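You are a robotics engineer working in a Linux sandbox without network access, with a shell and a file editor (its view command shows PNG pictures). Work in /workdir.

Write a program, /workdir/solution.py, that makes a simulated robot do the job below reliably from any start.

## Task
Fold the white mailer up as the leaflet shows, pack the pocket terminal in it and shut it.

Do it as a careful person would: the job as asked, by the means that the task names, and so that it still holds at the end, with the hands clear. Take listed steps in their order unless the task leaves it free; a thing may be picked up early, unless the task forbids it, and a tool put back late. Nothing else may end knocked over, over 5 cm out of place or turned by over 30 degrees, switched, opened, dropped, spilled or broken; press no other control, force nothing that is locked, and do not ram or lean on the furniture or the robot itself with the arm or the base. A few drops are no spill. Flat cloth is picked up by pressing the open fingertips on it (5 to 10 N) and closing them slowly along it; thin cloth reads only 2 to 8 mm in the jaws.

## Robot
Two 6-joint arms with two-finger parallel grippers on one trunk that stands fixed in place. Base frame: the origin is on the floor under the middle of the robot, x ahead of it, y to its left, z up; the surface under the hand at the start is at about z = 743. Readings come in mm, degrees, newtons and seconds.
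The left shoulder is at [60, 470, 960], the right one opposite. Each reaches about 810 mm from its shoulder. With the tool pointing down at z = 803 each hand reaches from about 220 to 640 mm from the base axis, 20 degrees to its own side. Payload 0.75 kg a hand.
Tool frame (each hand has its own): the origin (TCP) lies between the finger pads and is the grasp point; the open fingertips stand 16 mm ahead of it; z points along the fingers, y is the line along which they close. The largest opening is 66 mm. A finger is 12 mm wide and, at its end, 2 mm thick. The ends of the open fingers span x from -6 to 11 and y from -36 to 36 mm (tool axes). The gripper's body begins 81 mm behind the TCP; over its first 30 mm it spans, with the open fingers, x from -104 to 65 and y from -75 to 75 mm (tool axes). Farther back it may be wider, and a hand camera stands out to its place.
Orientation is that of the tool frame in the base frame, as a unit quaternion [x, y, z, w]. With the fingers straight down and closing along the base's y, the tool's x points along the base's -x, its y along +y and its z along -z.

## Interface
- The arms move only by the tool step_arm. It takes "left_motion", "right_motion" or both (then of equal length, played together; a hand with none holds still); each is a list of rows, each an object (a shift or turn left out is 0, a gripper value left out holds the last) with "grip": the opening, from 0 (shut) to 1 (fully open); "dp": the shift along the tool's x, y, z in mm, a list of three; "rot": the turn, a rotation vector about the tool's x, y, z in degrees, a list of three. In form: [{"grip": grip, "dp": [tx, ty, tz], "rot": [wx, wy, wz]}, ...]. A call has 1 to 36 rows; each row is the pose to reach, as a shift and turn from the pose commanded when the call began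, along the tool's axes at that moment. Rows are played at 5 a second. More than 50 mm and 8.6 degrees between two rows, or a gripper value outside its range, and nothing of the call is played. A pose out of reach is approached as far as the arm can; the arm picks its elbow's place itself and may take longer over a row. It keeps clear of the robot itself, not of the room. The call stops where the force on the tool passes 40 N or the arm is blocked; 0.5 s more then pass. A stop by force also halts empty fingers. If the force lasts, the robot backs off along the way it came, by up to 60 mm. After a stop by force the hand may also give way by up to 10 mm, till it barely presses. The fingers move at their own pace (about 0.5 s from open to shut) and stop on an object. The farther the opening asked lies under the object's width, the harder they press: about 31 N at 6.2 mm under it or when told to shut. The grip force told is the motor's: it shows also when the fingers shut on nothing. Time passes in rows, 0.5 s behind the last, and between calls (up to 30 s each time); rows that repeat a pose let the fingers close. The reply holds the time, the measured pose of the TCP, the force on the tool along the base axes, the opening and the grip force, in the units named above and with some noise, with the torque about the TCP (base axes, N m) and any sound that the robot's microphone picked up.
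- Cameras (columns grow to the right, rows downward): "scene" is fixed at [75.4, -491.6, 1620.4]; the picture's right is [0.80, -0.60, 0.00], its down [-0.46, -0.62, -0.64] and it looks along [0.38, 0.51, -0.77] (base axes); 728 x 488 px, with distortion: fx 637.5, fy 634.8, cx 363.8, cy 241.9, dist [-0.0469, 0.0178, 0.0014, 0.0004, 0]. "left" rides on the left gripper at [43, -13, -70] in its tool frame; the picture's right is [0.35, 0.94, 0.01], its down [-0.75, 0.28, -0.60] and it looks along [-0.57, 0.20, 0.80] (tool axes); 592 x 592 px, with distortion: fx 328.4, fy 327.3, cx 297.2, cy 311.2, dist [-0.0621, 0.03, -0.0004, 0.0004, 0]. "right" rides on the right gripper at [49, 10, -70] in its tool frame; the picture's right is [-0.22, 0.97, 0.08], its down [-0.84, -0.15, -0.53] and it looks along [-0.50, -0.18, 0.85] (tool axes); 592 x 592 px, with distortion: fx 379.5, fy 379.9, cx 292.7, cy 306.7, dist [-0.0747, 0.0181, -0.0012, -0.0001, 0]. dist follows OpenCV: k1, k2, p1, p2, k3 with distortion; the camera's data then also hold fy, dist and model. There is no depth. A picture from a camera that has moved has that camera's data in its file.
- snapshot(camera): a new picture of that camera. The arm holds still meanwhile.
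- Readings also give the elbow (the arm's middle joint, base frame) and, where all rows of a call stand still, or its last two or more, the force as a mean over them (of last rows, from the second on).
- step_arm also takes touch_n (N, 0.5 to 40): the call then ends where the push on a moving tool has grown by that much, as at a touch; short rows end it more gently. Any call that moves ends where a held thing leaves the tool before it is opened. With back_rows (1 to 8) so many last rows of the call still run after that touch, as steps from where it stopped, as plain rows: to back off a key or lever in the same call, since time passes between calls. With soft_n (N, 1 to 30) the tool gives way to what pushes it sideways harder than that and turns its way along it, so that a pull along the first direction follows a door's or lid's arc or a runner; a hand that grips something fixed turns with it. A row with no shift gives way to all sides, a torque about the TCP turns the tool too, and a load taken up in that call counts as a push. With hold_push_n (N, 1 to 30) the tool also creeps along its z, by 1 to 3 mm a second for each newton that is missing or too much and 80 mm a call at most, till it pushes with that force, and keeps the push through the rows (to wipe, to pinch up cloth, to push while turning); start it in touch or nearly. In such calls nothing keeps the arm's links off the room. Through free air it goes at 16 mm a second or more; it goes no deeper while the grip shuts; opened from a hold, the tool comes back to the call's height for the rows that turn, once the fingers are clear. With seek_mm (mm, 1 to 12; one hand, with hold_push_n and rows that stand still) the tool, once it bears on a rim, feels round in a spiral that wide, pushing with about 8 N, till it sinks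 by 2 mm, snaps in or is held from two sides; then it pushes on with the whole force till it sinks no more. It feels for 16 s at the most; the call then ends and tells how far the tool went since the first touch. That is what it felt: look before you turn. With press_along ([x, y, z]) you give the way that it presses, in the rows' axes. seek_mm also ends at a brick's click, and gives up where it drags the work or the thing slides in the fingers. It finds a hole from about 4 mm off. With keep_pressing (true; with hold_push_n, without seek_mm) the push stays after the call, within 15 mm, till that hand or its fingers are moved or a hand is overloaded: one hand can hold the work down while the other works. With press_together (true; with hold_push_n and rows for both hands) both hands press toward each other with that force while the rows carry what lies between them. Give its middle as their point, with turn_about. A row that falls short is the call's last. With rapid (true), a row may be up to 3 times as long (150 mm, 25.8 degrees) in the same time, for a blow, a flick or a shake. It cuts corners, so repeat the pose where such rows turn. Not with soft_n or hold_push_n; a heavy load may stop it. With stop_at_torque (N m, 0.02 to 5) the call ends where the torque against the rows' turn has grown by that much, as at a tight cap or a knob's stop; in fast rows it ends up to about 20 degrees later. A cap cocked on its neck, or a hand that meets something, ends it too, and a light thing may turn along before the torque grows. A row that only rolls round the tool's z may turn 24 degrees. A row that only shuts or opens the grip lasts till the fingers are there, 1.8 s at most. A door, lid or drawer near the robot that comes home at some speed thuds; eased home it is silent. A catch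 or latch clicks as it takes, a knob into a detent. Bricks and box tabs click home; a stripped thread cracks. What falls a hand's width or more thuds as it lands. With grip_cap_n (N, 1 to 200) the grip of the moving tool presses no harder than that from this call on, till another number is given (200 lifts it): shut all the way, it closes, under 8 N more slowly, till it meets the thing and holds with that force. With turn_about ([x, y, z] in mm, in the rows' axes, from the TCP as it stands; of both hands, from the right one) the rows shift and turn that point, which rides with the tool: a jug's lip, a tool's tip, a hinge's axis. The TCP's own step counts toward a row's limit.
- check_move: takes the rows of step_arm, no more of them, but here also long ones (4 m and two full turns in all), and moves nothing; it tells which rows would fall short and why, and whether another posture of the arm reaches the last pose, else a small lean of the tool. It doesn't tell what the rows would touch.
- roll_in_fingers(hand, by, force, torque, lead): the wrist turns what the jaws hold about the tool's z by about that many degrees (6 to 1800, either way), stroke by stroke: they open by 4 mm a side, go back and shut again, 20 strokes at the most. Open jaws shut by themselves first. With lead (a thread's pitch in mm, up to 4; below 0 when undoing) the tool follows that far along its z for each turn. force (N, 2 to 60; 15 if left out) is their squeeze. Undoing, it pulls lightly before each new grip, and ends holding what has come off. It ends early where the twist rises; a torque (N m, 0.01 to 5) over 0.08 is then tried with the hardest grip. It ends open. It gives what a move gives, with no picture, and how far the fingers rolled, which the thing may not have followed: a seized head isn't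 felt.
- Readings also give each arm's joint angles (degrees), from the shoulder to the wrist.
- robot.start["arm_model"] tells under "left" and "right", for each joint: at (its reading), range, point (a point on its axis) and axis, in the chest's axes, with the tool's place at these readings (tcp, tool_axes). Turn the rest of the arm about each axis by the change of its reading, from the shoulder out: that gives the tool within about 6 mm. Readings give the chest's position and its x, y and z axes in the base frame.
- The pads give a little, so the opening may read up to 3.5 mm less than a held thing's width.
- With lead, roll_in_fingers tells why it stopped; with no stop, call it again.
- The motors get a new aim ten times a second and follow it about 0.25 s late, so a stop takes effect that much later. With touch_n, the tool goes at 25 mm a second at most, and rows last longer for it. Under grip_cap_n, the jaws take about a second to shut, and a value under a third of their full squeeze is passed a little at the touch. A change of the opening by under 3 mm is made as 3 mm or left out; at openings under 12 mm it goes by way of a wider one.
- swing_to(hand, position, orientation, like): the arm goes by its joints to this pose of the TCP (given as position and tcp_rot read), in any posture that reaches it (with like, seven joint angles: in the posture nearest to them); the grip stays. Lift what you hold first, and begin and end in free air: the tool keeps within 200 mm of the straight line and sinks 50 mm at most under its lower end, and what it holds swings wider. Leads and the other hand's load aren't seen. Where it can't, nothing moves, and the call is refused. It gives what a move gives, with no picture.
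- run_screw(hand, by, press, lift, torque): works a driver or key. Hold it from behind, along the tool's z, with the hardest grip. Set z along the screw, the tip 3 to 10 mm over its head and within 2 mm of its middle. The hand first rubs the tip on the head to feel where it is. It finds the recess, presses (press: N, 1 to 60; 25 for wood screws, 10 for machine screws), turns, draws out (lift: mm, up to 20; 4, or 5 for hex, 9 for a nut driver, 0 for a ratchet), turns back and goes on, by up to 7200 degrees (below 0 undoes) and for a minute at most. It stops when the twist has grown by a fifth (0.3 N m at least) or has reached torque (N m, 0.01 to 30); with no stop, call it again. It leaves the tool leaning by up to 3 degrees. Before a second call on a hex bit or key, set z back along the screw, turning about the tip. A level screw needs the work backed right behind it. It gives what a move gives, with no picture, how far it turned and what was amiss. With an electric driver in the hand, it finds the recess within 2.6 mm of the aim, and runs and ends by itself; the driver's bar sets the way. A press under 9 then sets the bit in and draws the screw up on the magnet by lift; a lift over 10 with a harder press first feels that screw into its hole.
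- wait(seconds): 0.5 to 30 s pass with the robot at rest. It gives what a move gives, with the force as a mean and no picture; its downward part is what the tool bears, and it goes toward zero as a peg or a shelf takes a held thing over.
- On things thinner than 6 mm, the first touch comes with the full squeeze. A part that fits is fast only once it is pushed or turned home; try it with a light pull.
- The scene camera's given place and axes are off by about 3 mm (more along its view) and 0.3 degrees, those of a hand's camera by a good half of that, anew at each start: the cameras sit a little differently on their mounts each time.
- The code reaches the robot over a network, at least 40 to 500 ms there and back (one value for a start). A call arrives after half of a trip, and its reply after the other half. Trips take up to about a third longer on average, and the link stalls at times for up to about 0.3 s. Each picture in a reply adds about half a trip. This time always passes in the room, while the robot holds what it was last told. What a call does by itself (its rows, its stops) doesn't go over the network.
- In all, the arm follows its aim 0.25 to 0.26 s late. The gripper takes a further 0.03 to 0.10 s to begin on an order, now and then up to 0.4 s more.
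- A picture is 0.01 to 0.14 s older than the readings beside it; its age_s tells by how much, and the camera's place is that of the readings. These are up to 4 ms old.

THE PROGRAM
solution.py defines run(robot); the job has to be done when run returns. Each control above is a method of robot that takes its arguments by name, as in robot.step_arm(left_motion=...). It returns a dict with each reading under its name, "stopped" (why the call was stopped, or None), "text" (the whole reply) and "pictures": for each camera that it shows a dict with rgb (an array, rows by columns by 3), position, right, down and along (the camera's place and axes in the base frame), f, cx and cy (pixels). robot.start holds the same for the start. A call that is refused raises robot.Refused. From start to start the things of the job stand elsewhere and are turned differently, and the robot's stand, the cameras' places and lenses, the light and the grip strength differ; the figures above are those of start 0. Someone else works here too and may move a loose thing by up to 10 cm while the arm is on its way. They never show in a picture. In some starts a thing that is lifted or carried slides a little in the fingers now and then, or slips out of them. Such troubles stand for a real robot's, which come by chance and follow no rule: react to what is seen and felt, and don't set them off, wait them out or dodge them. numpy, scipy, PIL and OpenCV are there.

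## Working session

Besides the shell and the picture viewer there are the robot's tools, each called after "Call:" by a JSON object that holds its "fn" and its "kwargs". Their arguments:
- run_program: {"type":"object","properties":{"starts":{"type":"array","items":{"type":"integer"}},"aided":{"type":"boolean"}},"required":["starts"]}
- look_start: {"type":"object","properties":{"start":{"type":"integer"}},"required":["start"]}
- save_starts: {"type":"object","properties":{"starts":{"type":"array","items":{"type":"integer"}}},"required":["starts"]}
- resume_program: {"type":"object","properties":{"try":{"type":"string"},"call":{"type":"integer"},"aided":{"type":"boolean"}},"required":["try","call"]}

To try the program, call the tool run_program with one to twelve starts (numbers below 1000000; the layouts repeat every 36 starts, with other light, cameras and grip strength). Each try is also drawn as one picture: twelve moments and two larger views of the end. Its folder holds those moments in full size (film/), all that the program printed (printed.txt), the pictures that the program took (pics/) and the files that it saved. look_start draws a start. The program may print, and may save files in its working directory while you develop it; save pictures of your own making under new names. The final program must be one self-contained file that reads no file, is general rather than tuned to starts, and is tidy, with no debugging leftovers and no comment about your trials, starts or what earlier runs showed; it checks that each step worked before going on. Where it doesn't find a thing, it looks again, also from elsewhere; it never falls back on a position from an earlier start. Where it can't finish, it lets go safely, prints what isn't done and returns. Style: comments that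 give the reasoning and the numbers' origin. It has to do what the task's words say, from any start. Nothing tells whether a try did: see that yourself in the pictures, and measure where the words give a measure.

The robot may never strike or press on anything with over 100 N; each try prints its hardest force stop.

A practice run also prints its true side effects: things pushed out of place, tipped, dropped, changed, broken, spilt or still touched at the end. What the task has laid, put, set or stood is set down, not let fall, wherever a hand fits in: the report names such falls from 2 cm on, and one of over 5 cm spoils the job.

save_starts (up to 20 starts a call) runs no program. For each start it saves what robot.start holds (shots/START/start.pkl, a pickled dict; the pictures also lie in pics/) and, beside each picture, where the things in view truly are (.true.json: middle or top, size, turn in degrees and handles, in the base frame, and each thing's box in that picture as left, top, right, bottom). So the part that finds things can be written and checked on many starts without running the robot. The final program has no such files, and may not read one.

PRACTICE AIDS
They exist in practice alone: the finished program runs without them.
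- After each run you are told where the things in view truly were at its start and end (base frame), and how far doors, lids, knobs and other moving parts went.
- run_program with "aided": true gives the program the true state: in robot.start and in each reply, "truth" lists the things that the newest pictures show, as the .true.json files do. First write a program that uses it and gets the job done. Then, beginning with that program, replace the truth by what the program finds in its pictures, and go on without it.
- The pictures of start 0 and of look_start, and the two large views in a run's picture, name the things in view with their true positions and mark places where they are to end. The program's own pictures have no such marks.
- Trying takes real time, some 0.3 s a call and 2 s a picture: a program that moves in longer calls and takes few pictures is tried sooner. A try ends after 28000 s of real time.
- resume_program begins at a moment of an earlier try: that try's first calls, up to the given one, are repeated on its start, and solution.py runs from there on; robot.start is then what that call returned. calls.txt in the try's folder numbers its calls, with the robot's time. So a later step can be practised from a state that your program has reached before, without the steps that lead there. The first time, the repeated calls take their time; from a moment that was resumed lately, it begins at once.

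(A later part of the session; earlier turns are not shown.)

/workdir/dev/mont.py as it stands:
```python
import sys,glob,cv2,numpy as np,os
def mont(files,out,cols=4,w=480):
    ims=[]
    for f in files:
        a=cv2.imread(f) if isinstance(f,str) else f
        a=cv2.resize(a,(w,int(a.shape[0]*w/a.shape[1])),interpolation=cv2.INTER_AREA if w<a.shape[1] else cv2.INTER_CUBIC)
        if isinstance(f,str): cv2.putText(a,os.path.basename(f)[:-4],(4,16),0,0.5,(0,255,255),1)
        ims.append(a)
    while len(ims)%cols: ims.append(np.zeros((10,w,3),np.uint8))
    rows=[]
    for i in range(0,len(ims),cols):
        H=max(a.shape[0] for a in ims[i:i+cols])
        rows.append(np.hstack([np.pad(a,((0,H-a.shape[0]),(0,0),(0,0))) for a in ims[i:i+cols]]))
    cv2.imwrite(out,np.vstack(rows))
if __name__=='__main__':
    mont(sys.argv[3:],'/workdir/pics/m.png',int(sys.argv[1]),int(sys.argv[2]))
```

```bash
cd /workdir; cat src/e_hand.py | tail -c +29001; cat src/f_job.py
```

```text
# ----------------------------------------------------------------------------------- the job

NOMINAL_TABLE = 740.  # only a first guess; the height is measured on the blank
# Leans and camera sides like those of the work, so that the calibration holds where it is needed.
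SURVEY_POSTURES = ((lean(45, -20), TO_FRONT), (lean(40, -10), UP), (lean(20), OUT))
WORK_POSTURES = ((lean(8), TO_FRONT), (lean(50, 35), UP), (lean(15), IN), *SURVEY_POSTURES)
# The hand may lean along the terminal freely, but across it only till a finger nears the table.
GRASP_STYLES = sorted(product((0, 180), (0, 15, 30, 42), (0, -12, 12)),
                      key=lambda style: style[1] + 3 * abs(style[2]))
GRASP_HEIGHT = 14.
LID_UPRIGHT = 5.  # the lid's angle while its wings and flap are folded


class Unfinished(Exception):
    """A step has failed in all its attempts."""


class Job:
    def __init__(self, robot):
        self.rig = Rig(robot)
        self.mailer = Mailer((0, 0, WORK_YAW), NOMINAL_TABLE)  # not seen yet
        self.hands = {side: Hand(side, self) for side in SIDES}
        self.room = self.work_place = self.terminal = None
        self.sightings = []

    def headroom(self, points):
        """Roughly how near points come to the table, the platform, the mailer or other things."""
        height = points[:, 2] - self.mailer.table
        card = apply(self.mailer.frame, folded(self.mailer.panel_frames(), FACE, FACE_PANEL))
        gaps = [height, np.maximum(points[:, 0] - PLATFORM_FRONT, points[:, 2] - PLATFORM_TOP),
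                cdist(points, card).min(1)]
        if self.room:  # the only tall thing nearby is the leaflet, and it leans back by 35 degrees
            gaps.append(self.room.clearance(points) + .7 * height)
        return np.min(gaps)

    def attempt(self, goal, step, attempts=4):
        """Repeat step(attempt) till it reports success; after a setback the hands let go first."""
        for attempt in range(attempts):
            try:
                if step(attempt):
                    return
            except Setback as setback:
                print(f'{goal}: {setback}')
                self.withdraw()
        raise Unfinished(goal)

    def withdraw(self):
        for hand in self.hands.values():
            hand.withdraw()

    # ---- looking

    def overviews(self):
        """Views that together cover the table within reach."""
        for hand in self.hands.values():
            self.rig.park(hand.arm)
        yield self.rig.picture(self.rig.stand)
        for side, y in product((RIGHT, LEFT), (100, 330)):
            yield self.hands[side].view((440, -side * y), UP, TO_FRONT, 280)

    def calibrate_on_blank(self, postures):
        """Look at the flat blank in several postures, and fit the arms, the blank and the table."""
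        mailer, views, sightings = self.mailer, [], []
        for side in (RIGHT, LEFT):
            self.rig.park(self.hands[-side].arm)
            views += [self.hands[side].view(apply(mailer.frame, FACE.mean(0)), *posture)
                      for posture in postures]
        self.rig.park(self.hands[LEFT].arm)
        views.append(self.rig.picture(self.rig.stand))
        for view in views:
            _, place = spot_blank(view, mailer.table, mailer.place[2] + np.arange(-12, 13, 4))
            camera = inverse(planar(*place, mailer.table)) @ view.camera()
            sightings.append(sight_blank(view, camera, rest=len(self.sightings)))
        sightings = list(filter(None, sightings))
        if len(sightings) < len(views) / 2:
            raise Setback('the blank does not show clearly')
        mailer.place, mailer.table = calibrate([*self.rig.arms.values(), self.rig.stand],
                                               self.sightings + sightings, mailer.table)
        self.sightings += sightings
        return views

    def survey(self, _):
        """Find the blank, the terminal and the bare table, and choose where to fold."""
        mailer, views = self.mailer, list(self.overviews())
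        score, mailer.place = max((spot_blank(view, mailer.table) for view in views), key=itemgetter(0))
        if score < .4:
            raise Setback('the blank is not in sight')
        more_views = self.calibrate_on_blank(SURVEY_POSTURES)
        self.find_terminal(views[1:] + more_views)
        self.room = Room(views + more_views, mailer, self.terminal)
        self.work_place = self.room.work_place()
        return True

    def find_terminal(self, views):
        for view in views:
            score, place = spot_terminal(view, self.mailer.table)
            if score > .72:  # other things reach 0.6 at most
                self.terminal = place
                return
        raise Setback('the terminal is not in sight')

    def look(self, expected=None):
        """Measure the mailer's place and folds; `expected` names the folds that may have changed."""
        for _ in range(2):
            before = self.mailer.place.copy()
            middle = apply(self.mailer.frame, (0, 15, 0))
            views = [hand.view(middle) for hand in self.hands.values()]
            found = track(self.mailer, views + [self.rig.picture(self.rig.stand)], expected or {})
            if found and np.linalg.norm((self.mailer.place - before)[:2]) < 40:
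                return views
            if not found:
                track(self.mailer, list(self.overviews()), expected or {})
        raise Setback('the mailer does not show clearly')

    # ---- making room

    def choose_grasp(self, routes):
        """The hand and the most upright grasp that can carry the terminal along one of the routes."""
        for style, side in product(GRASP_STYLES, (RIGHT, LEFT)):
            hand = self.hands[side]
            pick = [hand.at_terminal(self.terminal, style, GRASP_HEIGHT, OPEN, back=back)
                    for back in (130, 0)]
            if hand.arm.posture(pick, margin=6) is not None:
                for route in routes(side):
                    aims = pick + [hand.at_terminal(place, style, z, 0) for place, z in route]
                    if hand.arm.posture(aims, margin=6) is not None:
                        return hand, style, route, aims
        raise Setback('the terminal is out of reach')

    def carry_terminal(self, routes):
        """Pick the terminal up and set it down; routes(side) yields lists of places and heights."""
        self.find_terminal(self.overviews())
        hand, style, route, aims = self.choose_grasp(routes)
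        self.rig.park(self.hands[-hand.side].arm)

        def at(place, z, opening, rows=1, back=0.):
            return hand.at_terminal(place, style, z, opening, rows, back)

        def check_grip():
            if abs(hand.arm.width - TERMINAL[1]) > 5:
                raise Setback('the terminal is not in the jaws')

        # The jaws clear the terminal by 4 mm a side, so look again from right above it.
        hand.swing(*aims)
        for back in (90, 60):
            hand.move(at(self.terminal, GRASP_HEIGHT, OPEN, 2, back))
            self.find_terminal([self.rig.picture(hand.arm)])
        hand.move(*[at(self.terminal, GRASP_HEIGHT, OPEN, 3, back) for back in (60, 25, 0)],
                  at(self.terminal, GRASP_HEIGHT, 0, 4))
        check_grip()
        *way, (place, height) = route
        hand.move(at(self.terminal, way[0][1], 0, 3), *[at(*stop, 0, 2) for stop in way])
        check_grip()
        hand.move(at(place, height + 15, 0, 3), at(place, height - 2, 0, 4), at(place, height, 63, 3),
                  at(place, height + 25, 63, 4), *[at(*stop, OPEN) for stop in way[::-1]],
                  at(way[0][0], 150, OPEN))
        self.terminal = place

    def park_terminal(self, _):
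        places = self.room.parking_places(self.terminal, self.mailer, self.work_place)

        def routes(side):  # 35 mm of lift clears the small parts on the table
            own = [place for place in places if place[1] * side < 0]
            return ([(place + (0, 0, turn), GRASP_HEIGHT + lift) for lift in (35, 0)]
                    for place, turn in product(own[:30], (0, 180)))

        if places:
            self.carry_terminal(routes)
            self.find_terminal(self.overviews())
            self.look()
        return not self.room.parking_places(self.terminal, self.mailer, self.work_place)

    def push_blank(self, failed, _):
        """Make one push; `failed` lists the pushes that went wrong since the blank last moved."""
        if failed:
            self.look()
        before = self.mailer.place
        if off_line(before) > 12:
            shoulders = np.array([arm.shoulder for arm in self.rig.arms.values()])
            side, push, places = plan_push(self.room, before, self.terminal, shoulders, failed)
            failed.append(push)
            self.rig.park(self.hands[-side].arm)
            self.hands[side].push(push, places)
            self.mailer.place = places[-1]
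            self.look()
            if abs(self.mailer.place - before).max() > 5:
                failed.clear()
        return off_line(self.mailer.place) <= 12

    # ---- folding

    def fold(self, goal, moves, angles, clicks=0):
        """Make moves(attempt) till a look shows them done; `angles` maps panels to (usual, least)."""
        def step(attempt):
            if attempt:
                self.look(usual)
            if not (attempt and reached()):
                moves(attempt)
                self.look(usual)
            return reached()

        def reached():
            return self.rig.clicks >= clicks and all(
                (self.mailer.fold[name] - least) * np.sign(angle) >= 0
                for name, (angle, least) in angles.items())

        clicks += self.rig.clicks
        usual = {name: angle for name, (angle, _) in angles.items()}
        self.attempt(goal, step)

    def grip(self, side):
        """The hand that holds the mailer by its front wall, at the work place."""
        hand = self.hands[side]
        hand.grip_front_wall()
        hand.carry_mailer(self.work_place)
        return hand

    def raise_wall(self, end, _):
        worker, holder = self.hands[-end], self.hands[end]
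        holder.hold_floor()
        worker.lift_ear(end)
        worker.raise_wall(end, holder, self.work_place)

    def crease_front_wall(self, attempt):
        self.hands[RIGHT].hold_behind_front_wall()
        self.hands[LEFT].crease_front_wall(152 + 4 * attempt)
        self.hands[RIGHT].lift_off()

    def crease_back_wall(self, attempt):
        self.hands[RIGHT].hold_side_flap(28)  # the lid sweeps over the whole floor
        self.hands[LEFT].crease_back_wall(146 + 4 * attempt)
        self.hands[RIGHT].lift_off()

    def fold_back_ear(self, side, attempt):
        self.hands[-side].hold_side_flap(22)
        self.hands[side].fold_back_ear(158 + 4 * attempt)
        self.hands[-side].lift_off()

    def fold_front_ear(self, side, attempt):
        holder = self.grip(-side)  # else the push tips the wall inwards, and the ear digs in
        self.hands[side].fold_front_ear(158 + 4 * attempt)
        holder.release_front_wall()

    def raise_side(self, side, _):
        holder = self.grip(-side)
        self.hands[side].raise_side(holder)
        holder.release_front_wall()

    def lock_first_side(self, _):
        """Both long walls have to stand at 83 to 90 degrees, or they or their ears are in the way.

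        The front wall stays so when it is let go gently; the back wall is held by the lid.
        """
        if self.mailer.fold['wall', FRONT] < 83:
            self.grip(LEFT).release_front_wall()
            self.look()
        self.hands[LEFT].hold_back_wall()
        self.hands[RIGHT].roll_side()
        self.hands[LEFT].release_lid(0)

    def lock_second_side(self, _):
        holder = self.grip(RIGHT)
        self.hands[LEFT].roll_side()
        holder.release_front_wall()

    def open_lid(self, attempt):
        holder = self.grip(RIGHT)
        self.hands[LEFT].bend_lid_back(-65 - 5 * attempt)
        holder.release_front_wall()

    def pack(self, _):
        def routes(side):  # in from the side and in front of the lid, 25 mm above the walls
            stops = ((230 * side, -45, 95), (0, -45, 95), (0, 0, 85), (0, 0, GRASP_HEIGHT + CARD))
            return ([(place_of(self.mailer.frame @ planar(x, y, turn)), z) for x, y, z in stops]
                    for turn in (0, 180))

        self.carry_terminal(routes)
        self.find_terminal(self.look())
        corners = placed(self.terminal, grid((-1, 1), (-1, 1)).reshape(-1, 3) * TERMINAL / 2)
        return outside(NAMES.index('floor'), apply(inverse(self.mailer.frame), corners)).max() < 3

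    def fold_flap(self, attempt):
        self.hands[LEFT].pinch_lid(LID_UPRIGHT)
        # A flap folded further would no longer press on the front wall, which keeps the lid shut.
        self.hands[RIGHT].fold_flap(LID_UPRIGHT, 115 + 5 * attempt)
        self.hands[LEFT].release_lid(LID_UPRIGHT)

    def fold_wings(self, _):
        """One hand holds the lid for the first wing; the other, on that wing, for the second."""
        side = LEFT if self.mailer.fold['wing', LEFT] > 45 else RIGHT
        first, second = self.hands[side], self.hands[-side]
        second.pinch_lid(LID_UPRIGHT)
        first.fold_wing(LID_UPRIGHT)
        second.release_lid(LID_UPRIGHT)
        second.fold_wing(LID_UPRIGHT)
        second.release_wing(LID_UPRIGHT)
        first.release_wing(LID_UPRIGHT)

    def shut(self, _):
        self.hands[LEFT].back_up()
        self.hands[RIGHT].tuck_in()
        self.hands[LEFT].leave_back()

    def do(self):
        self.attempt('finding the mailer and the terminal', self.survey)
        self.attempt('putting the terminal aside', self.park_terminal)
        self.attempt('bringing the blank between the hands', partial(self.push_blank, []), 14)
        self.attempt('measuring the blank', lambda _: self.calibrate_on_blank(WORK_POSTURES))
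        for end in (BACK, FRONT):
            self.fold('raising the long walls', partial(self.raise_wall, end), {('wall', end): (55, 35)})
        self.fold('standing the front wall upright', self.crease_front_wall, {('wall', FRONT): (87, 84)})
        self.fold('standing the back wall upright', self.crease_back_wall, {('wall', BACK): (81, 75)})
        for (end, fold_ear), side in product(((BACK, self.fold_back_ear), (FRONT, self.fold_front_ear)),
                                             SIDES):
            self.fold('folding the ears in', partial(fold_ear, side), {('ear', side, end): (88, 80)})
        for side in SIDES:
            self.fold('raising the side walls', partial(self.raise_side, side),
                      {('outer', side): (44, 33)})
        for side, lock_side in ((RIGHT, self.lock_first_side), (LEFT, self.lock_second_side)):
            self.fold('locking the side walls', lock_side,
                      {('outer', side): (90, 83), ('top', side): (90, 45), ('inner', side): (90, 45)},
                      clicks=2)
            self.mailer.lock(side)
        self.fold('making way for the terminal', self.open_lid, {'lid': (-28, -21)})
        self.attempt('packing the terminal', self.pack)
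        self.fold('folding the tuck flap', self.fold_flap, {'flap': (58, 42)})
        self.fold('folding the wings in', self.fold_wings, {('wing', side): (97, 80) for side in SIDES})
        self.fold('lowering the lid', lambda _: self.hands[LEFT].crease_lid(), {'lid': (42, 32)})
        self.fold('shutting the lid', self.shut, {'lid': (90, 85), 'flap': (90, 70)})


def run(robot):
    job = Job(robot)
    try:
        job.do()
        print('Done: the terminal is in the folded mailer, and its lid is shut.')
    except Unfinished as goal:
        job.withdraw()
        print(f'Not done: {goal}, and all that comes after it.')
```

```bash
cd /workdir; cat src/c_vision.py src/d_room.py | head -c 29500
```

```text
# ------------------------------------------------------------------------------------ vision

class View:
    """One picture with its camera, and its pixels sorted into card, table and dark things."""

    def __init__(self, picture, arm):
        self.lens, self.arm, self.q = picture, arm, arm.q
        axes = np.array([picture['right'], picture['down'], picture['along']], float).T
        self.mount = inverse(arm.tool(arm.q)) @ pose(Rotation.from_matrix(axes).as_matrix(),
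                                                     picture['position'])
        # White things are always in view, and they are the reddest: they set exposure and cast.
        rgb = cv2.GaussianBlur(np.asarray(picture['rgb'], np.float32), (0, 0), .8)
        red = rgb[..., 0]
        self.rgb = rgb / np.median(rgb[red >= np.percentile(red, 90)], axis=0)
        self.red = self.rgb[..., 0]
        # The table is green to blue, the robot nearly black.
        self.table = self.rgb[..., 1:].max(-1) * .85 - self.red > .07
        self.card = (self.red > .45) & ~self.table
        dark = (~self.card & ~self.table).astype(np.uint8)
        self.dark = cv2.dilate(cv2.erode(dark, disc(3)), disc(7)) > 0
        self.evidence = self.card.astype(np.float32) - self.table

    @cached_property
    def edges(self):
        """For each of eight directions, how near each pixel is to an edge that runs so (0 to 1)."""
        smooth = cv2.GaussianBlur(self.red, (0, 0), .6) * 125  # slopes in thousandths of white
        across, down = cv2.Sobel(smooth, -1, 1, 0), cv2.Sobel(smooth, -1, 0, 1)
        running, reach = atan2(across, -down), 3.5 if self.q is None else 6
        nearness = np.zeros((8, *smooth.shape), np.float32)
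        for slope, worth in ((22, .75), (50, 1)):  # faint edges may be the card's ribs
            found = cv2.Canny(np.int16(across), np.int16(down), slope * .6, slope, L2gradient=True)
            for k, layer in enumerate(nearness):
                others = (found == 0) | (abs(wrap(2 * running - 45 * k)) > 45)
                distance = cv2.distanceTransform(np.uint8(others), cv2.DIST_L2, 3)
                np.maximum(layer, worth * (1 - distance / reach), out=layer)
        return np.moveaxis(nearness, 0, -1)

    def camera(self, error=None):
        """The camera's true pose, given the errors of its arm's readings."""
        error = self.arm.error if error is None else error
        return self.arm.true_tool(self.q, error) @ self.mount @ nudge(error[-6:])

    def pixels(self, points, camera=None):
        """Columns and rows of points; those beside or behind the lens get a pixel far outside."""
        local = apply(inverse(self.camera() if camera is None else camera), points)
        depth = np.maximum(local[..., 2], 1)
        x, y = local[..., 0] / depth, local[..., 1] / depth
        k1, k2, p1, p2, k3 = self.lens['dist']
        r = x * x + y * y
        radial = 1 + r * (k1 + r * (k2 + r * k3))
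        column = self.lens['f'] * (x * radial + 2 * p1 * x * y + p2 * (r + 2 * x * x))
        row = self.lens['fy'] * (y * radial + p1 * (r + 2 * y * y) + 2 * p2 * x * y)
        pixels = np.stack([column + self.lens['cx'], row + self.lens['cy']], -1)
        return np.where(((r < 2.5) & (depth > 1))[..., None], pixels, -999.)

    def from_above(self, image, points):
        """An image of this view, resampled on a grid of points; it is 0 where it has none."""
        return cv2.remap(image.astype(np.float32), self.pixels(points).astype(np.float32), None,
                         cv2.INTER_LINEAR)

    def bare(self, points):
        """Which points of a grid show the table's very tint; other blue things are 0.05 off it."""
        table = self.from_above(cv2.erode(self.table.astype(np.uint8), disc(1)), points) > .99
        if not table.any():
            return table
        rgb = self.from_above(self.rgb, points)
        tint = rgb / (rgb.sum(-1, keepdims=True) + 1e-6)
        return table & (np.linalg.norm(tint - np.median(tint[table], axis=0), axis=-1) < .03)


def disc(radius):
    return cv2.getStructuringElement(cv2.MORPH_ELLIPSE, (2 * radius + 1, 2 * radius + 1))


def lookup(image, pixels, beyond=0, *layer):
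    column, row = np.rint(pixels[..., 0]).astype(int), np.rint(pixels[..., 1]).astype(int)
    inside = (column >= 0) & (row >= 0) & (column < image.shape[1]) & (row < image.shape[0])
    return np.where(inside, image[(row * inside, column * inside, *layer)], beyond)


def best_match(points, scores, yaws):
    """The best of the maps scores(yaw), which lie centred on a grid: score and x, y, yaw."""
    best = (-np.inf, 0, 0, 0)
    for yaw in yaws:
        scored = scores(yaw)
        _, score, _, (column, row) = cv2.minMaxLoc(scored)
        border = (len(points) - len(scored)) // 2
        best = max(best, (score, *points[row + border, column + border, :2], yaw))
    return best[0], vec(*best[1:])


def slide(image, template):
    return cv2.matchTemplate(image, template.astype(np.float32), cv2.TM_CCORR)


def spot_blank(view, table, yaws=range(-180, 180, 5)):
    """The share of the flat blank that fits in one view, and roughly where that is."""
    around = grid(np.arange(-300, 301, 6), np.arange(-300, 301, 6))
    points = grid(np.arange(-150, 1000, 6), np.arange(-700, 850, 6), table)
    image = view.from_above(view.evidence, points)

    def scores(yaw):  # card inside the outline, and table in a band around it
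        distance = off_blank(around @ rot(z=yaw))
        inside, band = distance < 0, (distance > 0) & (distance < 25)
        return slide(image, (inside / inside.sum() - band / band.sum()) / 2)
    return best_match(points, scores, yaws)


# A camera's pose in the flat blank's frame, with the matrix that turns an error of that pose into
# standard deviations; `rest` numbers the place where the blank lay.
Sighting = namedtuple('Sighting', 'view camera whitener rest')


def sight_blank(view, camera, rest):
    """Fit a camera's pose to the flat blank's rim, beginning at a guess; None if it won't fit."""
    rim, outward = EDGE[RIM] + [0, 0, CARD / 2], EDGE_NORMAL[RIM]
    for reach in (40, 24, 12, 6, 3, 3):  # pixels searched to either side of the expected edge
        pixels = view.pixels(rim, camera)
        along = view.pixels(rim + np.cross(outward, (0, 0, 1)), camera) - pixels
        normal = along[:, ::-1] * [1, -1] / (np.linalg.norm(along, axis=1)[:, None] + 1e-9)
        offsets = np.arange(-reach - 1, reach + 1.1, .5)
        line = pixels[:, None] + normal[:, None] * offsets[:, None]
        red = map_coordinates(view.red, [line[..., 1], line[..., 0]], order=1, cval=np.nan)
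        fall = np.nan_to_num(red[:, :-2] - red[:, 2:])
        fall *= lookup(view.table, line[:, 1:-1] + 5 * normal[:, None])
        peak = np.clip(fall.argmax(1), 1, fall.shape[1] - 2)
        before, at, after = (fall[np.arange(len(peak)), peak + k] for k in (-1, 0, 1))
        between = np.clip((before - after) / (before - 2 * at + after - 1e-9) / 2, -1, 1)
        edge = pixels + normal * (offsets[peak + 1] + between / 2)[:, None]
        found = (at > .06) & ~lookup(view.dark, edge, True)
        if found.sum() < 50:
            return None

        def misses(six):
            miss = view.pixels(rim[found], camera @ nudge(six)) - edge[found]
            return np.r_[(miss * normal[found]).sum(1), six * .002 * reach]
        fit = least_squares(misses, np.zeros(6), loss='cauchy', f_scale=reach / 6)
        camera = camera @ nudge(fit.x)
    if (abs(fit.fun) < 1).sum() < .6 * (~lookup(view.dark, pixels, True)).sum():
        return None
    # Half a pixel for the edges, plus the play of the joints that no calibration takes out.
    spread = np.linalg.inv(fit.jac.T @ fit.jac) * .5 ** 2 + np.diag([.1 ** 2] * 3 + [.4 ** 2] * 3)
    return Sighting(view, camera, np.linalg.inv(np.linalg.cholesky(spread)), rest)


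def calibrate(arms, sightings, table):
    """Fit the arms' errors to all sightings; gives the blank's last place and the table's height.

    The readings are off by several degrees, which is 10 to 20 mm at the fingertips. The blank is
    a large flat target of known shape, so a few views in different postures bring that to 1 mm.
    """
    places = {s.rest: place_of(s.view.camera() @ inverse(s.camera)) for s in sightings}
    guess = [arm.error for arm in arms] + list(places.values()) + [[table]]
    cuts = np.cumsum([len(part) for part in guess])

    def misses(values):
        parts = dict(zip(arms + list(places), np.split(values, cuts)))
        return np.concatenate(
            [parts[arm] / arm.ERROR_SIZE for arm in arms]
            + [s.whitener @ difference(planar(*parts[s.rest], values[-1]) @ s.camera,
                                       s.view.camera(parts[s.view.arm])) for s in sightings])

    fit = least_squares(misses, np.concatenate(guess), x_scale='jac', ftol=1e-3)
    if abs(fit.fun).max() > 12:
        raise Setback('the views of the blank disagree')
    for arm, error in zip(arms, np.split(fit.x, cuts)):
        arm.error = error
    return fit.x[-4:-1], fit.x[-1]


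def agreement(mailer, views, places, fold):
    """How well the mailer so folded fits the views, at each place: in all, and for its length.

    An edge in plain sight gains where the picture has one like it, and loses where it has none.
    A face loses where the picture shows table.
    """
    frames, places = mailer.panel_frames(fold), np.atleast_2d(places)
    edge, face = folded(frames, EDGE, EDGE_PANEL), folded(frames, FACE, FACE_PANEL)
    onward = folded(frames, EDGE + np.cross(EDGE_NORMAL, (0, 0, 1)), EDGE_PANEL)
    shows = ~EDGE_IS_CREASE | (abs(vec(0, *fold.values()))[EDGE_PANEL] > 25)
    matched, length, bare = 0, 1, 0
    for view in views:
        camera = view.camera()
        eye = apply(inverse(planar(*places.mean(0), mailer.table)), camera[:3, 3])
        seen = shows & unhidden(frames, edge, eye)
        here, there, faces = (view.pixels(placed(places, points, mailer.table), camera)
                              for points in (edge[seen], onward[seen], face[::2]))
        across, down = np.moveaxis(there - here, -1, 0)
        direction = np.rint(atan2(down, across) / 22.5).astype(int) % 8
        weight = np.minimum(np.hypot(across, down), 1) * ~lookup(view.dark, here, True)
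        matched = matched + (weight * lookup(view.edges, here, 0, direction)).sum(1)
        length, bare = length + weight.sum(1), bare + lookup(view.table, faces).sum(1)
    return matched - .35 * length - bare, matched / length


def track(mailer, views, expected):
    """Fit the mailer's place and folds to the views, and tell whether they fit well.

    `expected` holds the angles that some creases have if the last moves did what they should.
    """
    def slid(place, fold, *rounds):
        for step, count in rounds:  # a turn of 0.4 degrees moves the outer panels by 1 mm
            steps = np.array(list(product(range(-count, count + 1), repeat=3))) * step * (1, 1, .4)
            parts = np.array_split(place + steps, 1 + len(steps) // 400)
            scores = np.concatenate([agreement(mailer, views, part, fold)[0] for part in parts])
            place = place + steps[scores.argmax()]
        return place

    def bent(place, fold, name, angles):  # a crease keeps its angle unless the views speak against it
        def merit(trial):
            return agreement(mailer, views, place, trial)[0][0] - .4 * abs(trial[name] - fold[name]) ** .5
        return max(({**fold, name: angle} for angle in (fold[name], *angles)), key=merit)

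    def first_fit(share, rounds):
        fold = {name: angle + share * (expected.get(name, angle) - angle)
                for name, angle in mailer.fold.items()}
        place = slid(mailer.place, fold, *rounds, (2, 2))
        for name in expected:
            low, high = sorted((mailer.fold[name], expected[name]))
            fold = bent(place, fold, name, np.arange(low - 20, high + 21, 4))
        return agreement(mailer, views, place, fold)[0][0], place, fold

    # Close by first, then as far as someone else may have moved it.
    for rounds, least in (([(4, 4)], .66), ([(9, 13), (4, 2)], .55)):
        _, place, fold = max((first_fit(share, rounds) for share in (1, .5, 0)[:1 + 2 * bool(expected)]),
                             key=itemgetter(0))
        for changes in (np.arange(-48, 33, 5), (-3, -2, -1, 1, 2, 3)):
            for name in [name for name in fold if name not in mailer.locked]:
                fold = bent(place, fold, name, fold[name] + vec(*changes))
            place = slid(place, fold, (1.2, 2), (.4, 2))
        if agreement(mailer, views, place, fold)[1][0] > least:
            mailer.place, mailer.fold = place, fold
            return True
    return False


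TERMINAL = vec(140, 58, 27)  # length, width, height


def off_terminal(place, points):
    """How far points lie outside of the footprint of a terminal at this place."""
    return (abs(apply(inverse(planar(*place)), points)[..., :2]) - TERMINAL[:2] / 2).max(-1)


def terminal_face(points):
    """The terminal's face as brightness: white with a dark screen and five rows of three keys."""
    def block(x, y, half_x, half_y):
        return np.clip(.5 - np.maximum(abs(x) - half_x, abs(y) - half_y) / 2, 0, 1)
    x, y = points[..., 0], points[..., 1]
    row, column = np.clip(np.rint((x + 34.7) / 12.15), -2, 2), np.clip(np.rint(y / 15.5), -1, 1)
    return (.4 + .6 * block(x, y, *TERMINAL[:2] / 2) - .85 * block(x - 27, y, 27, 23.5)
            - .7 * block(x + 34.7 - 12.15 * row, y - 15.5 * column, 4.3, 6.5))


def spot_terminal(view, table):
    """How well the terminal's face correlates with a view (1 at best), and its x, y and yaw."""
    def search(xs, ys, yaws):
        span = np.arange(-78, 78.1, xs[1] - xs[0])
        points, around = grid(xs, ys, table + TERMINAL[2]), grid(span, span)
        shown = np.float32(view.from_above(np.ones_like(view.red), points) > .99)
        image = view.from_above(view.rgb.min(-1) - .4, points) * shown

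        def scores(yaw):  # only the part of the face that is in the picture counts
            local = around @ rot(z=yaw)
            inside = (abs(local[..., :2]) < TERMINAL[:2] / 2).all(-1)
            face, weights = terminal_face(local), inside / inside.sum()
            share = np.maximum(slide(shown, weights), .01)

            def mean(picture, pattern=1.):
                return slide(picture, pattern * weights) / share
            seen, drawn = mean(image), mean(shown, face)
            # The floor under the picture's variance keeps plain surfaces from matching.
            spread = (mean(image ** 2) - seen ** 2 + .08 ** 2) * (mean(shown, face ** 2) - drawn ** 2)
            return (share > .65) * (mean(image, face) - seen * drawn) / np.sqrt(abs(spread) + 1e-6)
        return best_match(points, scores, yaws)

    _, (x, y, yaw) = search(np.arange(100, 850, 3.), np.arange(-650, 700, 3.), range(-180, 180, 6))
    span = np.arange(-84, 84.1, .5)
    return search(x + span, y + span, yaw + np.arange(-4, 4.1))


# ------------------------------------------------------------------------- room on the table

# Both hands reach all sides of the mailer only near the robot's middle line. The left hand does
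# the work behind the back wall, so the mailer lies a little to the left and turns its back that way.
WORK_Y, WORK_YAW = 55., -88.


class Room:
    """A map of how far each place on the table is from anything that has to stay untouched."""

    CELL = 4.
    CELLS = grid(np.arange(100, 900, CELL), np.arange(-700, 700, CELL))

    def __init__(self, views, mailer, terminal):
        free = np.any([view.bare(self.CELLS + [0, 0, mailer.table]) for view in views], axis=0)
        free |= off_blank(apply(inverse(mailer.frame), self.CELLS)) < 8
        free |= off_terminal(terminal, self.CELLS) < 25  # with the table that it hides
        free = cv2.medianBlur(free.astype(np.uint8), 3)
        self.distance = self.CELL * (cv2.distanceTransform(free, cv2.DIST_L2, 5)
                                     - cv2.distanceTransform(1 - free, cv2.DIST_L2, 5))

    def clearance(self, points):
        return lookup(self.distance, (points - self.CELLS[0, 0]) / self.CELL, -99.)

    def work_place(self):
        """The place on the work line that is far enough from the platform and the table's edge."""
        ears = grid((-155, 155), (-76,)).reshape(-1, 3)  # a finger presses on the table there
        places = np.array([(x, WORK_Y, WORK_YAW) for x in range(362, 388, 5)])
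        return places[np.minimum(self.clearance(placed(places, ears)).min(1), 10).argmax()]

    def parking_places(self, terminal, mailer, work):
        """Places where the terminal is out of the way, the best first; none if it already is."""
        places = np.array([terminal, *product(range(260, 641, 15), range(-480, 601, 15),
                                              range(0, 180, 30))])
        jaws = placed(places, grid((-20, 20), (-45, 45)).reshape(-1, 3))
        body = placed(places, grid(np.linspace(-70, 70, 7), (-29, 0, 29)).reshape(-1, 3))
        x, y, _ = np.moveaxis(apply(inverse(planar(*work)), body), -1, 0)
        # Leaning hands sweep low to 340 mm beside the floor's middle, but not right of the lid.
        off_work = np.maximum(abs(x) - 340, np.minimum(x - 190, y - 100))
        off_mailer = off_blank(apply(inverse(mailer.frame), body))
        margin = np.hstack([self.clearance(jaws), self.clearance(body), off_work,
                            off_mailer - 10]).min(1)
        if margin[0] > 0:
            return []
        merit = np.minimum(margin, 25) - .03 * np.linalg.norm(places[:, :2] - terminal[:2], axis=1)
        if margin.max() <= 0:
            raise Setback('there is no room for the terminal')
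        return [places[k] for k in np.argsort(-merit) if margin[k] > 0]


# One fingertip pushes the flat blank at `point` of its rim, where `inward` is the rim's normal;
# `path` holds the places that the blank passes, in the frame of the place where it began.
Push = namedtuple('Push', 'point inward path')


def list_pushes(step=12., steps=12):
    """Pushes on the straight parts of the rim, square to it and 20 degrees to either side.

    Friction is spread evenly under the blank. So the middle of its area moves along the force, and
    it turns by the force's moment over the squared radius of gyration.
    """
    middle = FACE.mean(0) * [1, 1, 0]
    gyration = FACE[:, :2].var(0).sum()
    contacts = ((145.4, -76, 180), (203.5, 0, 180), (145.4, 76, 180), (132, 177, 180),
                (110, 205.3, -110), (182, 52.3, -93), (182, -52.3, 93), (55, -107.5, 90))
    pushes = []
    for (x, y, normal), side, slant in product(contacts, SIDES, (-20, 0, 20)):
        point, inward = vec(x * side, y, 0), vec(cos(normal) * side, sin(normal), 0)
        force = rot(z=slant) @ inward
        spin = np.cross(point - middle, force) / gyration
        scale = step / np.linalg.norm(force + np.cross(spin, point - middle))
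        motion = shift(*middle + force * scale) @ pose(rot(*np.degrees(spin * scale))) @ shift(*-middle)
        pushes.append(Push(point, inward, np.array(
            [place_of(np.linalg.matrix_power(motion, k)) for k in range(steps + 1)])))
    return pushes


PUSHES = list_pushes()
FOOTPRINT = EDGE[RIM][::4]


def off_line(places):
    """How far (mm) places of the flat blank are from those at which the folding can begin."""
    x, y, yaw = np.moveaxis(places, -1, 0)
    return np.linalg.norm(np.maximum([260 - x, abs(y - WORK_Y) - 10,
                                      2.5 * (abs(wrap(yaw - WORK_YAW)) - 2)], 0), axis=0)


def plan_push(room, place, terminal, shoulders, failed):
    """The first of up to four pushes that bring the blank to its line: side, push and places."""
    def leeway(points):
        return np.minimum(room.clearance(points), off_terminal(terminal, points)).min(-1)

    def blank_leeway(places):  # its front may overhang the table's edge, but not its floor
        rim, middle = placed(places, FOOTPRINT), placed(places, np.zeros((1, 3)))
        return np.minimum.reduce([room.clearance(np.maximum(rim, middle - (0, 999, 0))).min(1),
                                  room.clearance(middle[:, 0]) - 65,
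                                  off_terminal(terminal, rim).min(1)])

    least = min(blank_leeway(place)[0] - 1, 12)
    places, firsts, best = place[None], [None], (off_line(place), None)
    for count in range(4):
        options = []
        for push in PUSHES:
            if count == 0 and any(push is other for other in failed):
                continue
            paths = placed(places, push.path)
            paths[..., 2] += places[:, 2:]
            flat = paths.reshape(-1, 3)
            # Under the fingertip as it lands, the wrist, and the two ends of the fingers' rail.
            hand = placed(flat, push.point + np.outer((-10, 10, -60, 105), push.inward))
            reach = np.linalg.norm(hand[:, 1, None, :2] - shoulders[:, :2], axis=-1)
            reach = reach.reshape(len(places), -1, 2)
            sides = reach[:, 3].argmin(-1)
            fine = ((blank_leeway(flat) >= least) & (leeway(hand[:, :1]) > 15)
                    & (hand[:, 2:, 0].min(1) > PLATFORM_FRONT + 30)).reshape(len(places), -1)
            fine = np.logical_and.accumulate(fine & (reach[range(len(places)), :, sides] < 580), 1)
            misses = off_line(paths)
            options += [(misses[k, n], paths[k, n],
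                         firsts[k] or (SIDES[sides[k]], push, paths[k, 1:n + 1]))
                        for k, n in zip(*np.nonzero(fine)) if n]
        # Keep the best one of each kind of outcome, so that detours stay in the race.
        kinds = {}
        for option in sorted(options, key=lambda option: option[0]):
            kinds.setdefault(tuple(np.rint(option[1] / (20, 20, 8))), option)
        if not kinds:
            break
        misses, places, firsts = zip(*list(kinds.values())[:120])
        places = np.array(places)
        if misses[0] + 5 * count < best[0]:
            best = misses[0] + 5 * count, firsts[0]
    if best[1] is None:
        raise Setback('no push brings the blank nearer to the middle')
    return best[1]
```

```bash
cd /workdir/dev; cat tail.py; cat l.py; cat b.py; python l.py 059_start1 125 143; ls ../runs/059_start1 ../runs/059_start1/film | head -60
```

```text
# ================================================================= dev tail
import pickle, io, time, traceback
np.set_printoptions(precision=1, suppress=True, linewidth=200)
class _P(pickle.Pickler):
    def persistent_id(s,o):
        if isinstance(o,type) and globals().get(o.__name__) is o and o.__module__==Job.__module__: return o.__name__
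        if isinstance(o,View): return 'None'
        if o is _ROBOT[0] and o is not None: return 'ROBOT'
class _U(pickle.Unpickler):
    def persistent_load(s,k): return None if k=='None' else _ROBOT[0] if k=='ROBOT' else globals()[k]
_ROBOT=[None];LOG=[];J=[None];TRUTH={}
def _dumps(o): f=io.BytesIO();_P(f).dump(o);return f.getvalue()
def _loads(b): return _U(io.BytesIO(b)).load()
_call=Rig.call
def _logged(self,control,**a):
    r=_call(self,control,**a);k=dict(r)
    k['pictures']={c:{**p,'rgb':cv2.imencode('.jpg',np.asarray(p['rgb']),[cv2.IMWRITE_JPEG_QUALITY,96,cv2.IMWRITE_JPEG_SAMPLING_FACTOR,cv2.IMWRITE_JPEG_SAMPLING_FACTOR_444])[1]} for c,p in r.get('pictures',{}).items()}
    if k['pictures']:
        for t in r.get('truth',[]): TRUTH[t['name'].replace('white mailer ','')]=dict(t,n=len(LOG))
    LOG.append(dict(control=control,r=k,state=_dumps(J[0]),where=[f.name for f in traceback.extract_stack()[-9:-1]]))
    extra=[l for l in r['text'].split('\n') if not l.startswith(('time_s','left_','right_','chest','taken','stops so far','stopped in','left joints','right joints'))]
    if extra: print('  !!',len(LOG),extra)
    return r
Rig.call=_logged
def tname(n):
    S={-1:'left',1:'right'};E={-1:'front',1:'back'}
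    if n=='lid': return 'lid'
    if n=='flap': return 'tuck flap'
    return {'wall':lambda:E[n[1]]+' wall','outer':lambda:S[n[1]]+' outer wall','top':lambda:S[n[1]]+' wall top','inner':lambda:S[n[1]]+' inner wall','wing':lambda:S[n[1]]+' lid wing','ear':lambda:S[n[1]]+' '+E[n[2]]+' ear'}[n[0]]()
def abbr(n): return ''.join(w[0] for w in tname(n).split()).upper()
def folds(f): return ' '.join(f'{abbr(n)}={a:.0f}' for n,a in f.items() if abs(a)>1.5)
def true_folds(T=TRUTH): return {n:T[tname(n)]['now'] for n in NAMES[1:] if tname(n) in T}
def true_place(T=TRUTH):
    m=T['white mailer'];return vec(*m['centre'][:2],m['yaw'])
OFFSET=[None]
_track=globals().get('track')
def track(m,views,expected):
    "real tracker, compared with the truth; the truth takes over where AID is set"
    ok=_track(m,views,expected) if _track else True
    j=J[0];n0=[i for i,l in enumerate(LOG) if l['r']['pictures']][-len(views)]
    T={k:v for k,v in TRUTH.items() if v['n']>=n0};tf=true_folds(T)
    p=fine_place(T)+getattr(j,'offset',0) if 'white mailer' in T else m.place
    bad={n:a for n,a in tf.items() if abs(a-m.fold[n])>6}
    print(len(LOG),'T',np.round(m.place).astype(int),'q%.0f'%(100*agreement(m,views,m.place,m.fold)[1][0]),*([m.place-p] if abs(m.place-p).max()>2 else []),' '.join(f'{abbr(n)}={a:.0f}'+(f'({tf[n]:.0f})' if n in bad else '') for n,a in m.fold.items() if abs(a-LAST.get(n,0))>4.5 or n in bad),'LOST'*(not ok),'TILT'*(T.get('white mailer',{}).get('tilt',0)>3))
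    LAST.update({n:a for n,a in m.fold.items() if abs(a-LAST.get(n,0))>4.5})
    if AID: m.place=p;m.fold.update({**({} if _track else expected),**tf});return True
    return ok
_look=Job.look
def look(j,e=None): j.expected=e or {};return _look(j,e)
Job.look=look
LAST={};AID=False
def fine_place(T):
    p=true_place(T);Y=[p[2]]
    for n,d in(('left outer wall',-90),('back wall',0)):
        if n in T: a=T[n]['axis'];Y.append(wrap(atan2(a[1],a[0])+d))
    return vec(*p[:2],np.mean(Y))
_cal=Job.calibrate_on_blank
def _calib(j,postures):
    v=_cal(j,postures)
    if 'white mailer' in TRUTH: j.offset=(j.mailer.place-fine_place(TRUTH))*[1,1,0];print(len(LOG),'cal',j.mailer.place,j.offset[:2],'%.1f'%(j.mailer.table-TRUTH['white mailer']['foot_top_z'][0]),len(j.sightings))
    return v
Job.calibrate_on_blank=_calib
def sh(j,s,tag=''):
    a=j.rig.arms[s];B=inverse(j.mailer.frame)
    print(len(LOG),tag,a.name[0],'aim',(B@a.aim.pose)[:3,3],'err',(B@a.tip())[:3,3]-(B@a.aim.pose)[:3,3],'F',np.round(B[:3,:3]@a.force),'w',a.width)
def tr(j,*cams,tag=''):
    n0=len(LOG)
    for c in cams or ('scene',): j.rig.call('snapshot',camera={-1:'left',1:'right'}.get(c,c))
    p=true_place();m=TRUTH['white mailer']
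    print(len(LOG),' t',tag,apply(inverse(j.mailer.frame),m['centre']+getattr(j,'offset',0)),'%.0f'%wrap(p[2]-j.mailer.place[2]),'tilt',m['tilt'],' '.join(f'{abbr(n)}={a:.0f}'+'?'*(TRUTH[tname(n)]['n']<n0) for n,a in true_folds().items() if abs(a)>1.5))
_print=print
def print(*a):
    import re
    _print(re.sub(r'stopped in row (\d+).*limit at (\d+) N.*',r'row \1 \2N',' '.join(map(str,a))))
def run(robot):
    _ROBOT[0]=robot;t0=time.process_time()
    J[0]=j=_loads(STATE) if 'STATE' in globals() else Job(robot)
    for t in robot.start.get('truth',[]): TRUTH[t['name'].replace('white mailer ','')]=dict(t,n=-1)
    try: main(j)
    except Unfinished as e: print(len(LOG),'UNFINISHED',e)
    except Exception: print(traceback.format_exc()[-700:])
    finally: pickle.dump(LOG,open('log.pkl','wb'));print('cpu %.0f'%(time.process_time()-t0))
def steps(j,first=0,last=99):
    "run the numbered top-level steps of Job.do"
    att=Job.attempt;k=[-1]
    def attempt(self,goal,step,*a):
        k[0]+=1;self.stage=k[0]
        if first<=k[0]<=last:
            Job.attempt=att
            try: att(self,goal,step,*a)
            finally: Job.attempt=attempt
    Job.attempt=attempt;j.do();Job.attempt=att
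def now(j,*names,cams=('scene','left','right')):
    n0=len(LOG)
    for c in cams: j.rig.call('snapshot',camera=c)
    return ' '.join(f'{abbr(n)}={a:.0f}'+'?'*(TRUTH[tname(n)]['n']<n0) for n,a in true_folds().items() if abbr(n) in names)+' '+str(np.round(true_place()+j.offset-j.mailer.place).astype(int))
def spy(j,*names,at=('wait',),within=None):
    "print true angles after the given controls"
    c=Rig.call
    def call(self,control,**a):
        r=c(self,control,**a)
        if control in at and (not within or set(within)&set(LOG[-1]['where'])):
            B=inverse(j.mailer.frame)
            print(len(LOG),'  ',now(j,*names),*[x for a in self.arms.values() for x in(a.name[0],np.round((B@a.tip())[:3,3]-(B@a.aim.pose)[:3,3]).astype(int),np.round(B[:3,:3]@a.force).astype(int),'w%.0f'%a.width)])
        return r
    Rig.call=call
# l.py run from to : readings of logged calls in the mailer's frame
exec(open('s.py').read())
log=pickle.load(open(rundir(sys.argv[1])+'/log.pkl','rb'))
for i in range(int(sys.argv[2])-1,min(len(log),int(sys.argv[3]))):
    l=log[i]
    if l['control']=='snapshot' or 'view' in l['where']: continue
    j=_loads(l['state']);B=inverse(j.mailer.frame);o=[]
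    for a in j.rig.arms.values(): o+=[a.name[0].upper(),np.round((B@a.aim.pose)[:3,3]).astype(int),'e',(B@a.tip())[:3,3]-(B@a.aim.pose)[:3,3],'F',np.round(B[:3,:3]@a.force).astype(int),'w%.0f'%a.width]
    print(i+1,l['control'][:4],[w for w in l['where'] if w not in('move','call','turn_joints','step','attempt','perform','swing')][-1],*o,'STOP'*bool(l['r']['stopped']))
# b.py exp [try-prefix log-number]: build solution.py = src + dev tail + experiment;  b.py final: src only
import sys,glob,pickle
s=''.join(open(f).read() for f in sorted(glob.glob('/workdir/src/*.py')))
if sys.argv[1]!='final': s+=open('/workdir/dev/tail.py').read()+''.join(open(f'/workdir/dev/{e}.py').read() for e in sys.argv[1].split('+'))
if len(sys.argv)>2:
    d=sorted(glob.glob(f'/workdir/runs/{sys.argv[2]}*'))[0];log=pickle.load(open(d+'/log.pkl','rb'));k=int(sys.argv[3]) or len(log)
    last=int(open(d+'/calls.txt').read().strip().split('\n')[-1].split()[0])
    s+=f'\nSTATE={log[k-1]["state"]!r}\n';print(d,'call',k+last-len(log))
open('/workdir/solution.py','w').write(s);compile(s,'s','exec')
126 swin crease_lid L [-151    8  167] e [-35.7  78.4  24. ] F [-1 -3  0] w66 R [157  26 167] e [ 1.1 -0.6 -1.8] F [ 2 -1 -1] w66 
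127 step crease_lid L [-185   23  191] e [-0.8  2.  -3.2] F [0 2 1] w66 R [157  26 167] e [ 1.  -0.6 -1.7] F [ 3 -2 -1] w66 
132 swin back_up L [-154    5  167] e [-52.9  75.3 -24.5] F [ 0 -2  0] w66 R [157  25 167] e [ 1.  -0.6 -1.7] F [ 2 -2  0] w66 
133 step back_up L [-35  60  44] e [-2.4  0.7 -3. ] F [ 1  5 -1] w0 R [157  25 167] e [ 1.  -0.6 -1.7] F [ 3 -3  0] w66 
134 swin tuck_in L [-35  60  44] e [-2.4  0.6 -2.9] F [ 1  5 -1] w0 R [157  25 167] e [ 19.3 -55.1  12.3] F [-2  3  0] w66 
135 step tuck_in L [-35  60  44] e [-1.5  0.6 -2.8] F [ 2  3 -2] w0 R [  5 -67  68] e [ 1.2 -0.4 -0.8] F [-1  0  2] w66 
136 step tuck_in L [-35  60  44] e [-1.5  0.5 -2.8] F [ 1  3 -2] w0 R [175 -27 170] e [ 0.7 -0.4 -0.9] F [-2  2 -1] w66 
137 step leave_back L [-205   80  144] e [-4.3  1.4 -0.5] F [1 5 0] w66 R [175 -27 170] e [ 1.9 -1.8 -1.2] F [-1  1  0] w66 
../runs/059_start1:
calls.txt
film
film.png
log.pkl
pics
printed.txt
solution.py

../runs/059_start1/film:
00_312s.png
01_392s.png
02_463s.png
03_577s.png
04_636s.png
05_658s.png
06_672s.png
07_754s.png
08_822s.png
09_954s.png
10_1002s.png
11_1089s.png
```

```bash
cd /workdir/dev; cat v.py; cat s.py; cat ed.py; python v.py 059_start1 3 520 128-143; tail -20 ../runs/059_start1/printed.txt
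```

```text
# v.py run cols width [lognumbers | camera name]  -> pics/m.png from the log's pictures
import sys,glob,pickle,cv2,os,numpy as np
sys.path.insert(0,'/workdir/dev')
from mont import mont
if os.path.exists('/workdir/pics/m.png'): os.remove('/workdir/pics/m.png')
d=sorted(glob.glob('/workdir/runs/*'))[-1] if sys.argv[1]=='-' else sorted(glob.glob(f'/workdir/runs/{sys.argv[1]}*'))[0]
log=pickle.load(open(d+'/log.pkl','rb'));ims=[];sel=sys.argv[4:]
def want(i): return any(x==str(i) or ('-' in x and int(x.split('-')[0])<=i<=int(x.split('-')[1])) for x in sel if x[0].isdigit()) or not any(x[0].isdigit() for x in sel)
cams=[x for x in sel if not x[0].isdigit()]
for i,l in enumerate(log):
    for c,p in l['r'].get('pictures',{}).items():
        if want(i+1) and (not cams or c in cams):
            a=p['rgb']; a=cv2.imdecode(a,1) if a.ndim<3 else a
            a=a[...,::-1].copy();cv2.putText(a,f"{i+1} {c}",(4,28),0,1,(0,255,255),2);ims.append(a)
print(d,len(ims));mont(ims,'/workdir/pics/m.png',int(sys.argv[2]),int(sys.argv[3]))
# load the real source as a namespace + helpers for offline work
import glob,pickle,json,sys,os,time
exec(''.join(open(f).read() for f in sorted(glob.glob('/workdir/src/*.py'))))
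sys.path.insert(0,'/workdir/dev')
from mont import mont
np.set_printoptions(precision=1, suppress=True, linewidth=200)
def start(s): return pickle.load(open(f'/workdir/shots/{s}/start.pkl','rb'))
def truth(s):
    T={}
    for c in ['scene','left','right']:
        for t in json.load(open(f'/workdir/shots/{s}/pics/000_{c}.true.json'))['things']: T[t['name'].replace('white mailer ','')]=t
    return T
def show(ims,cols=3,w=480):
    if os.path.exists('/workdir/pics/m.png'): os.remove('/workdir/pics/m.png')
    mont(ims,'/workdir/pics/m.png',cols,w)
def rundir(p): return sorted(glob.glob('/workdir/runs/*'))[-1] if p=='-' else sorted(glob.glob(f'/workdir/runs/{p}*'))[0]
import io,traceback
exec(open('/workdir/dev/tail.py').read().split('OFFSET=')[0])
def load(p):
    "views of a run: list of (log number, View, truth dict, job state at that time)"
    log=pickle.load(open(rundir(p)+'/log.pkl','rb'));out=[]
    for i,l in enumerate(log):
        for c,pic in l['r'].get('pictures',{}).items():
            j=_loads(l['state']);arm={'left':j.rig.arms[-1],'right':j.rig.arms[1],'scene':getattr(j.rig,'stand',None) or Stand()}[c]
            out.append((i+1,lambda pic=pic,arm=arm:View({**pic,'rgb':cv2.imdecode(pic['rgb'],1)},arm),{t['name'].replace('white mailer ',''):t for t in l['r'].get('truth',[])},j,l['where']))
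    return out
def sub(p,*pairs):
    import glob
    p=p if '/' in p else glob.glob(f'/workdir/src/{p}*')[0];s=open(p).read()
    for a,b in pairs:
        if isinstance(a,tuple):
            assert s.count(a[0])==1,(a,s.count(a[0]));i=s.index(a[0]);k=s.index(a[1],i+1) if a[1] else len(s);s=s[:i]+b+s[k:]
        else:
            assert s.count(a)==1,(a,s.count(a));s=s.replace(a,b)
    open(p,'w').write(s)
/workdir/runs/059_start1 6
34    FW=88? BW=86? ROW=90 RWT=88 RIW=92 [-2  1 -1] l [-2 -2 -2] [ 0  2 -1] w44 r [ 1  1 -1] [-2  2  0] w66
43 T [354  52 -88] q76 BW=86 TF=11(0) LLW=5(-1) ROW=90 RWT=69(88) RIW=90 RLW=6(-1) RFE=105(90) RBE=98(90)  
  !! 50 ['heard: click, click']
57 T [353  54 -88] q76 TF=8(0) LOW=90 LWT=79(88) LIW=90 LLW=5(-1) RWT=90 RLW=5(-1) RFE=90 RBE=90  
68 T [364  55 -88] q76 L=-20 TF=7(0) LWT=90 RLW=5(-1)  
71 T [364  55 -88] q76 TF=7(0) RLW=5(-1)  
81 T [360  55 -88] q77 L=-28 TF=4  
97 T [354  53 -91] q80 [-2.4  0.7  0.2] LLW=0  
111 T [352  55 -90] q78 [-4.   0.3  0.5] FW=94 L=-4 TF=52 RLW=1  
125 T [351  59 -91] q79 [-3.6  0.9  0.5] LLW=94 RLW=102  
131 T [352  59 -91] q81 [-2.8  0.9  0.1] L=44  
142 T [343  62 -86] q78 [-2.2  0.5  0.1] L=56 TF=32(40)  
147 T [343  62 -86] q78 [-2.2  0.5  0.2] TF=33(40)  
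158 T [334  65 -80] q82 [-2.8  0.3  0.4] TF=38 LLW=89  
163 T [334  65 -80] q82 [-2.4 -0.1  0.4]   
174 T [347  53 -65] q75 FW=89  
179 T [347  53 -65] q80 LLW=86(92)  
190 T [341  53 -61] q76 FW=82(91) LLW=86(92)  
190 UNFINISHED shutting the lid
cpu 51
```

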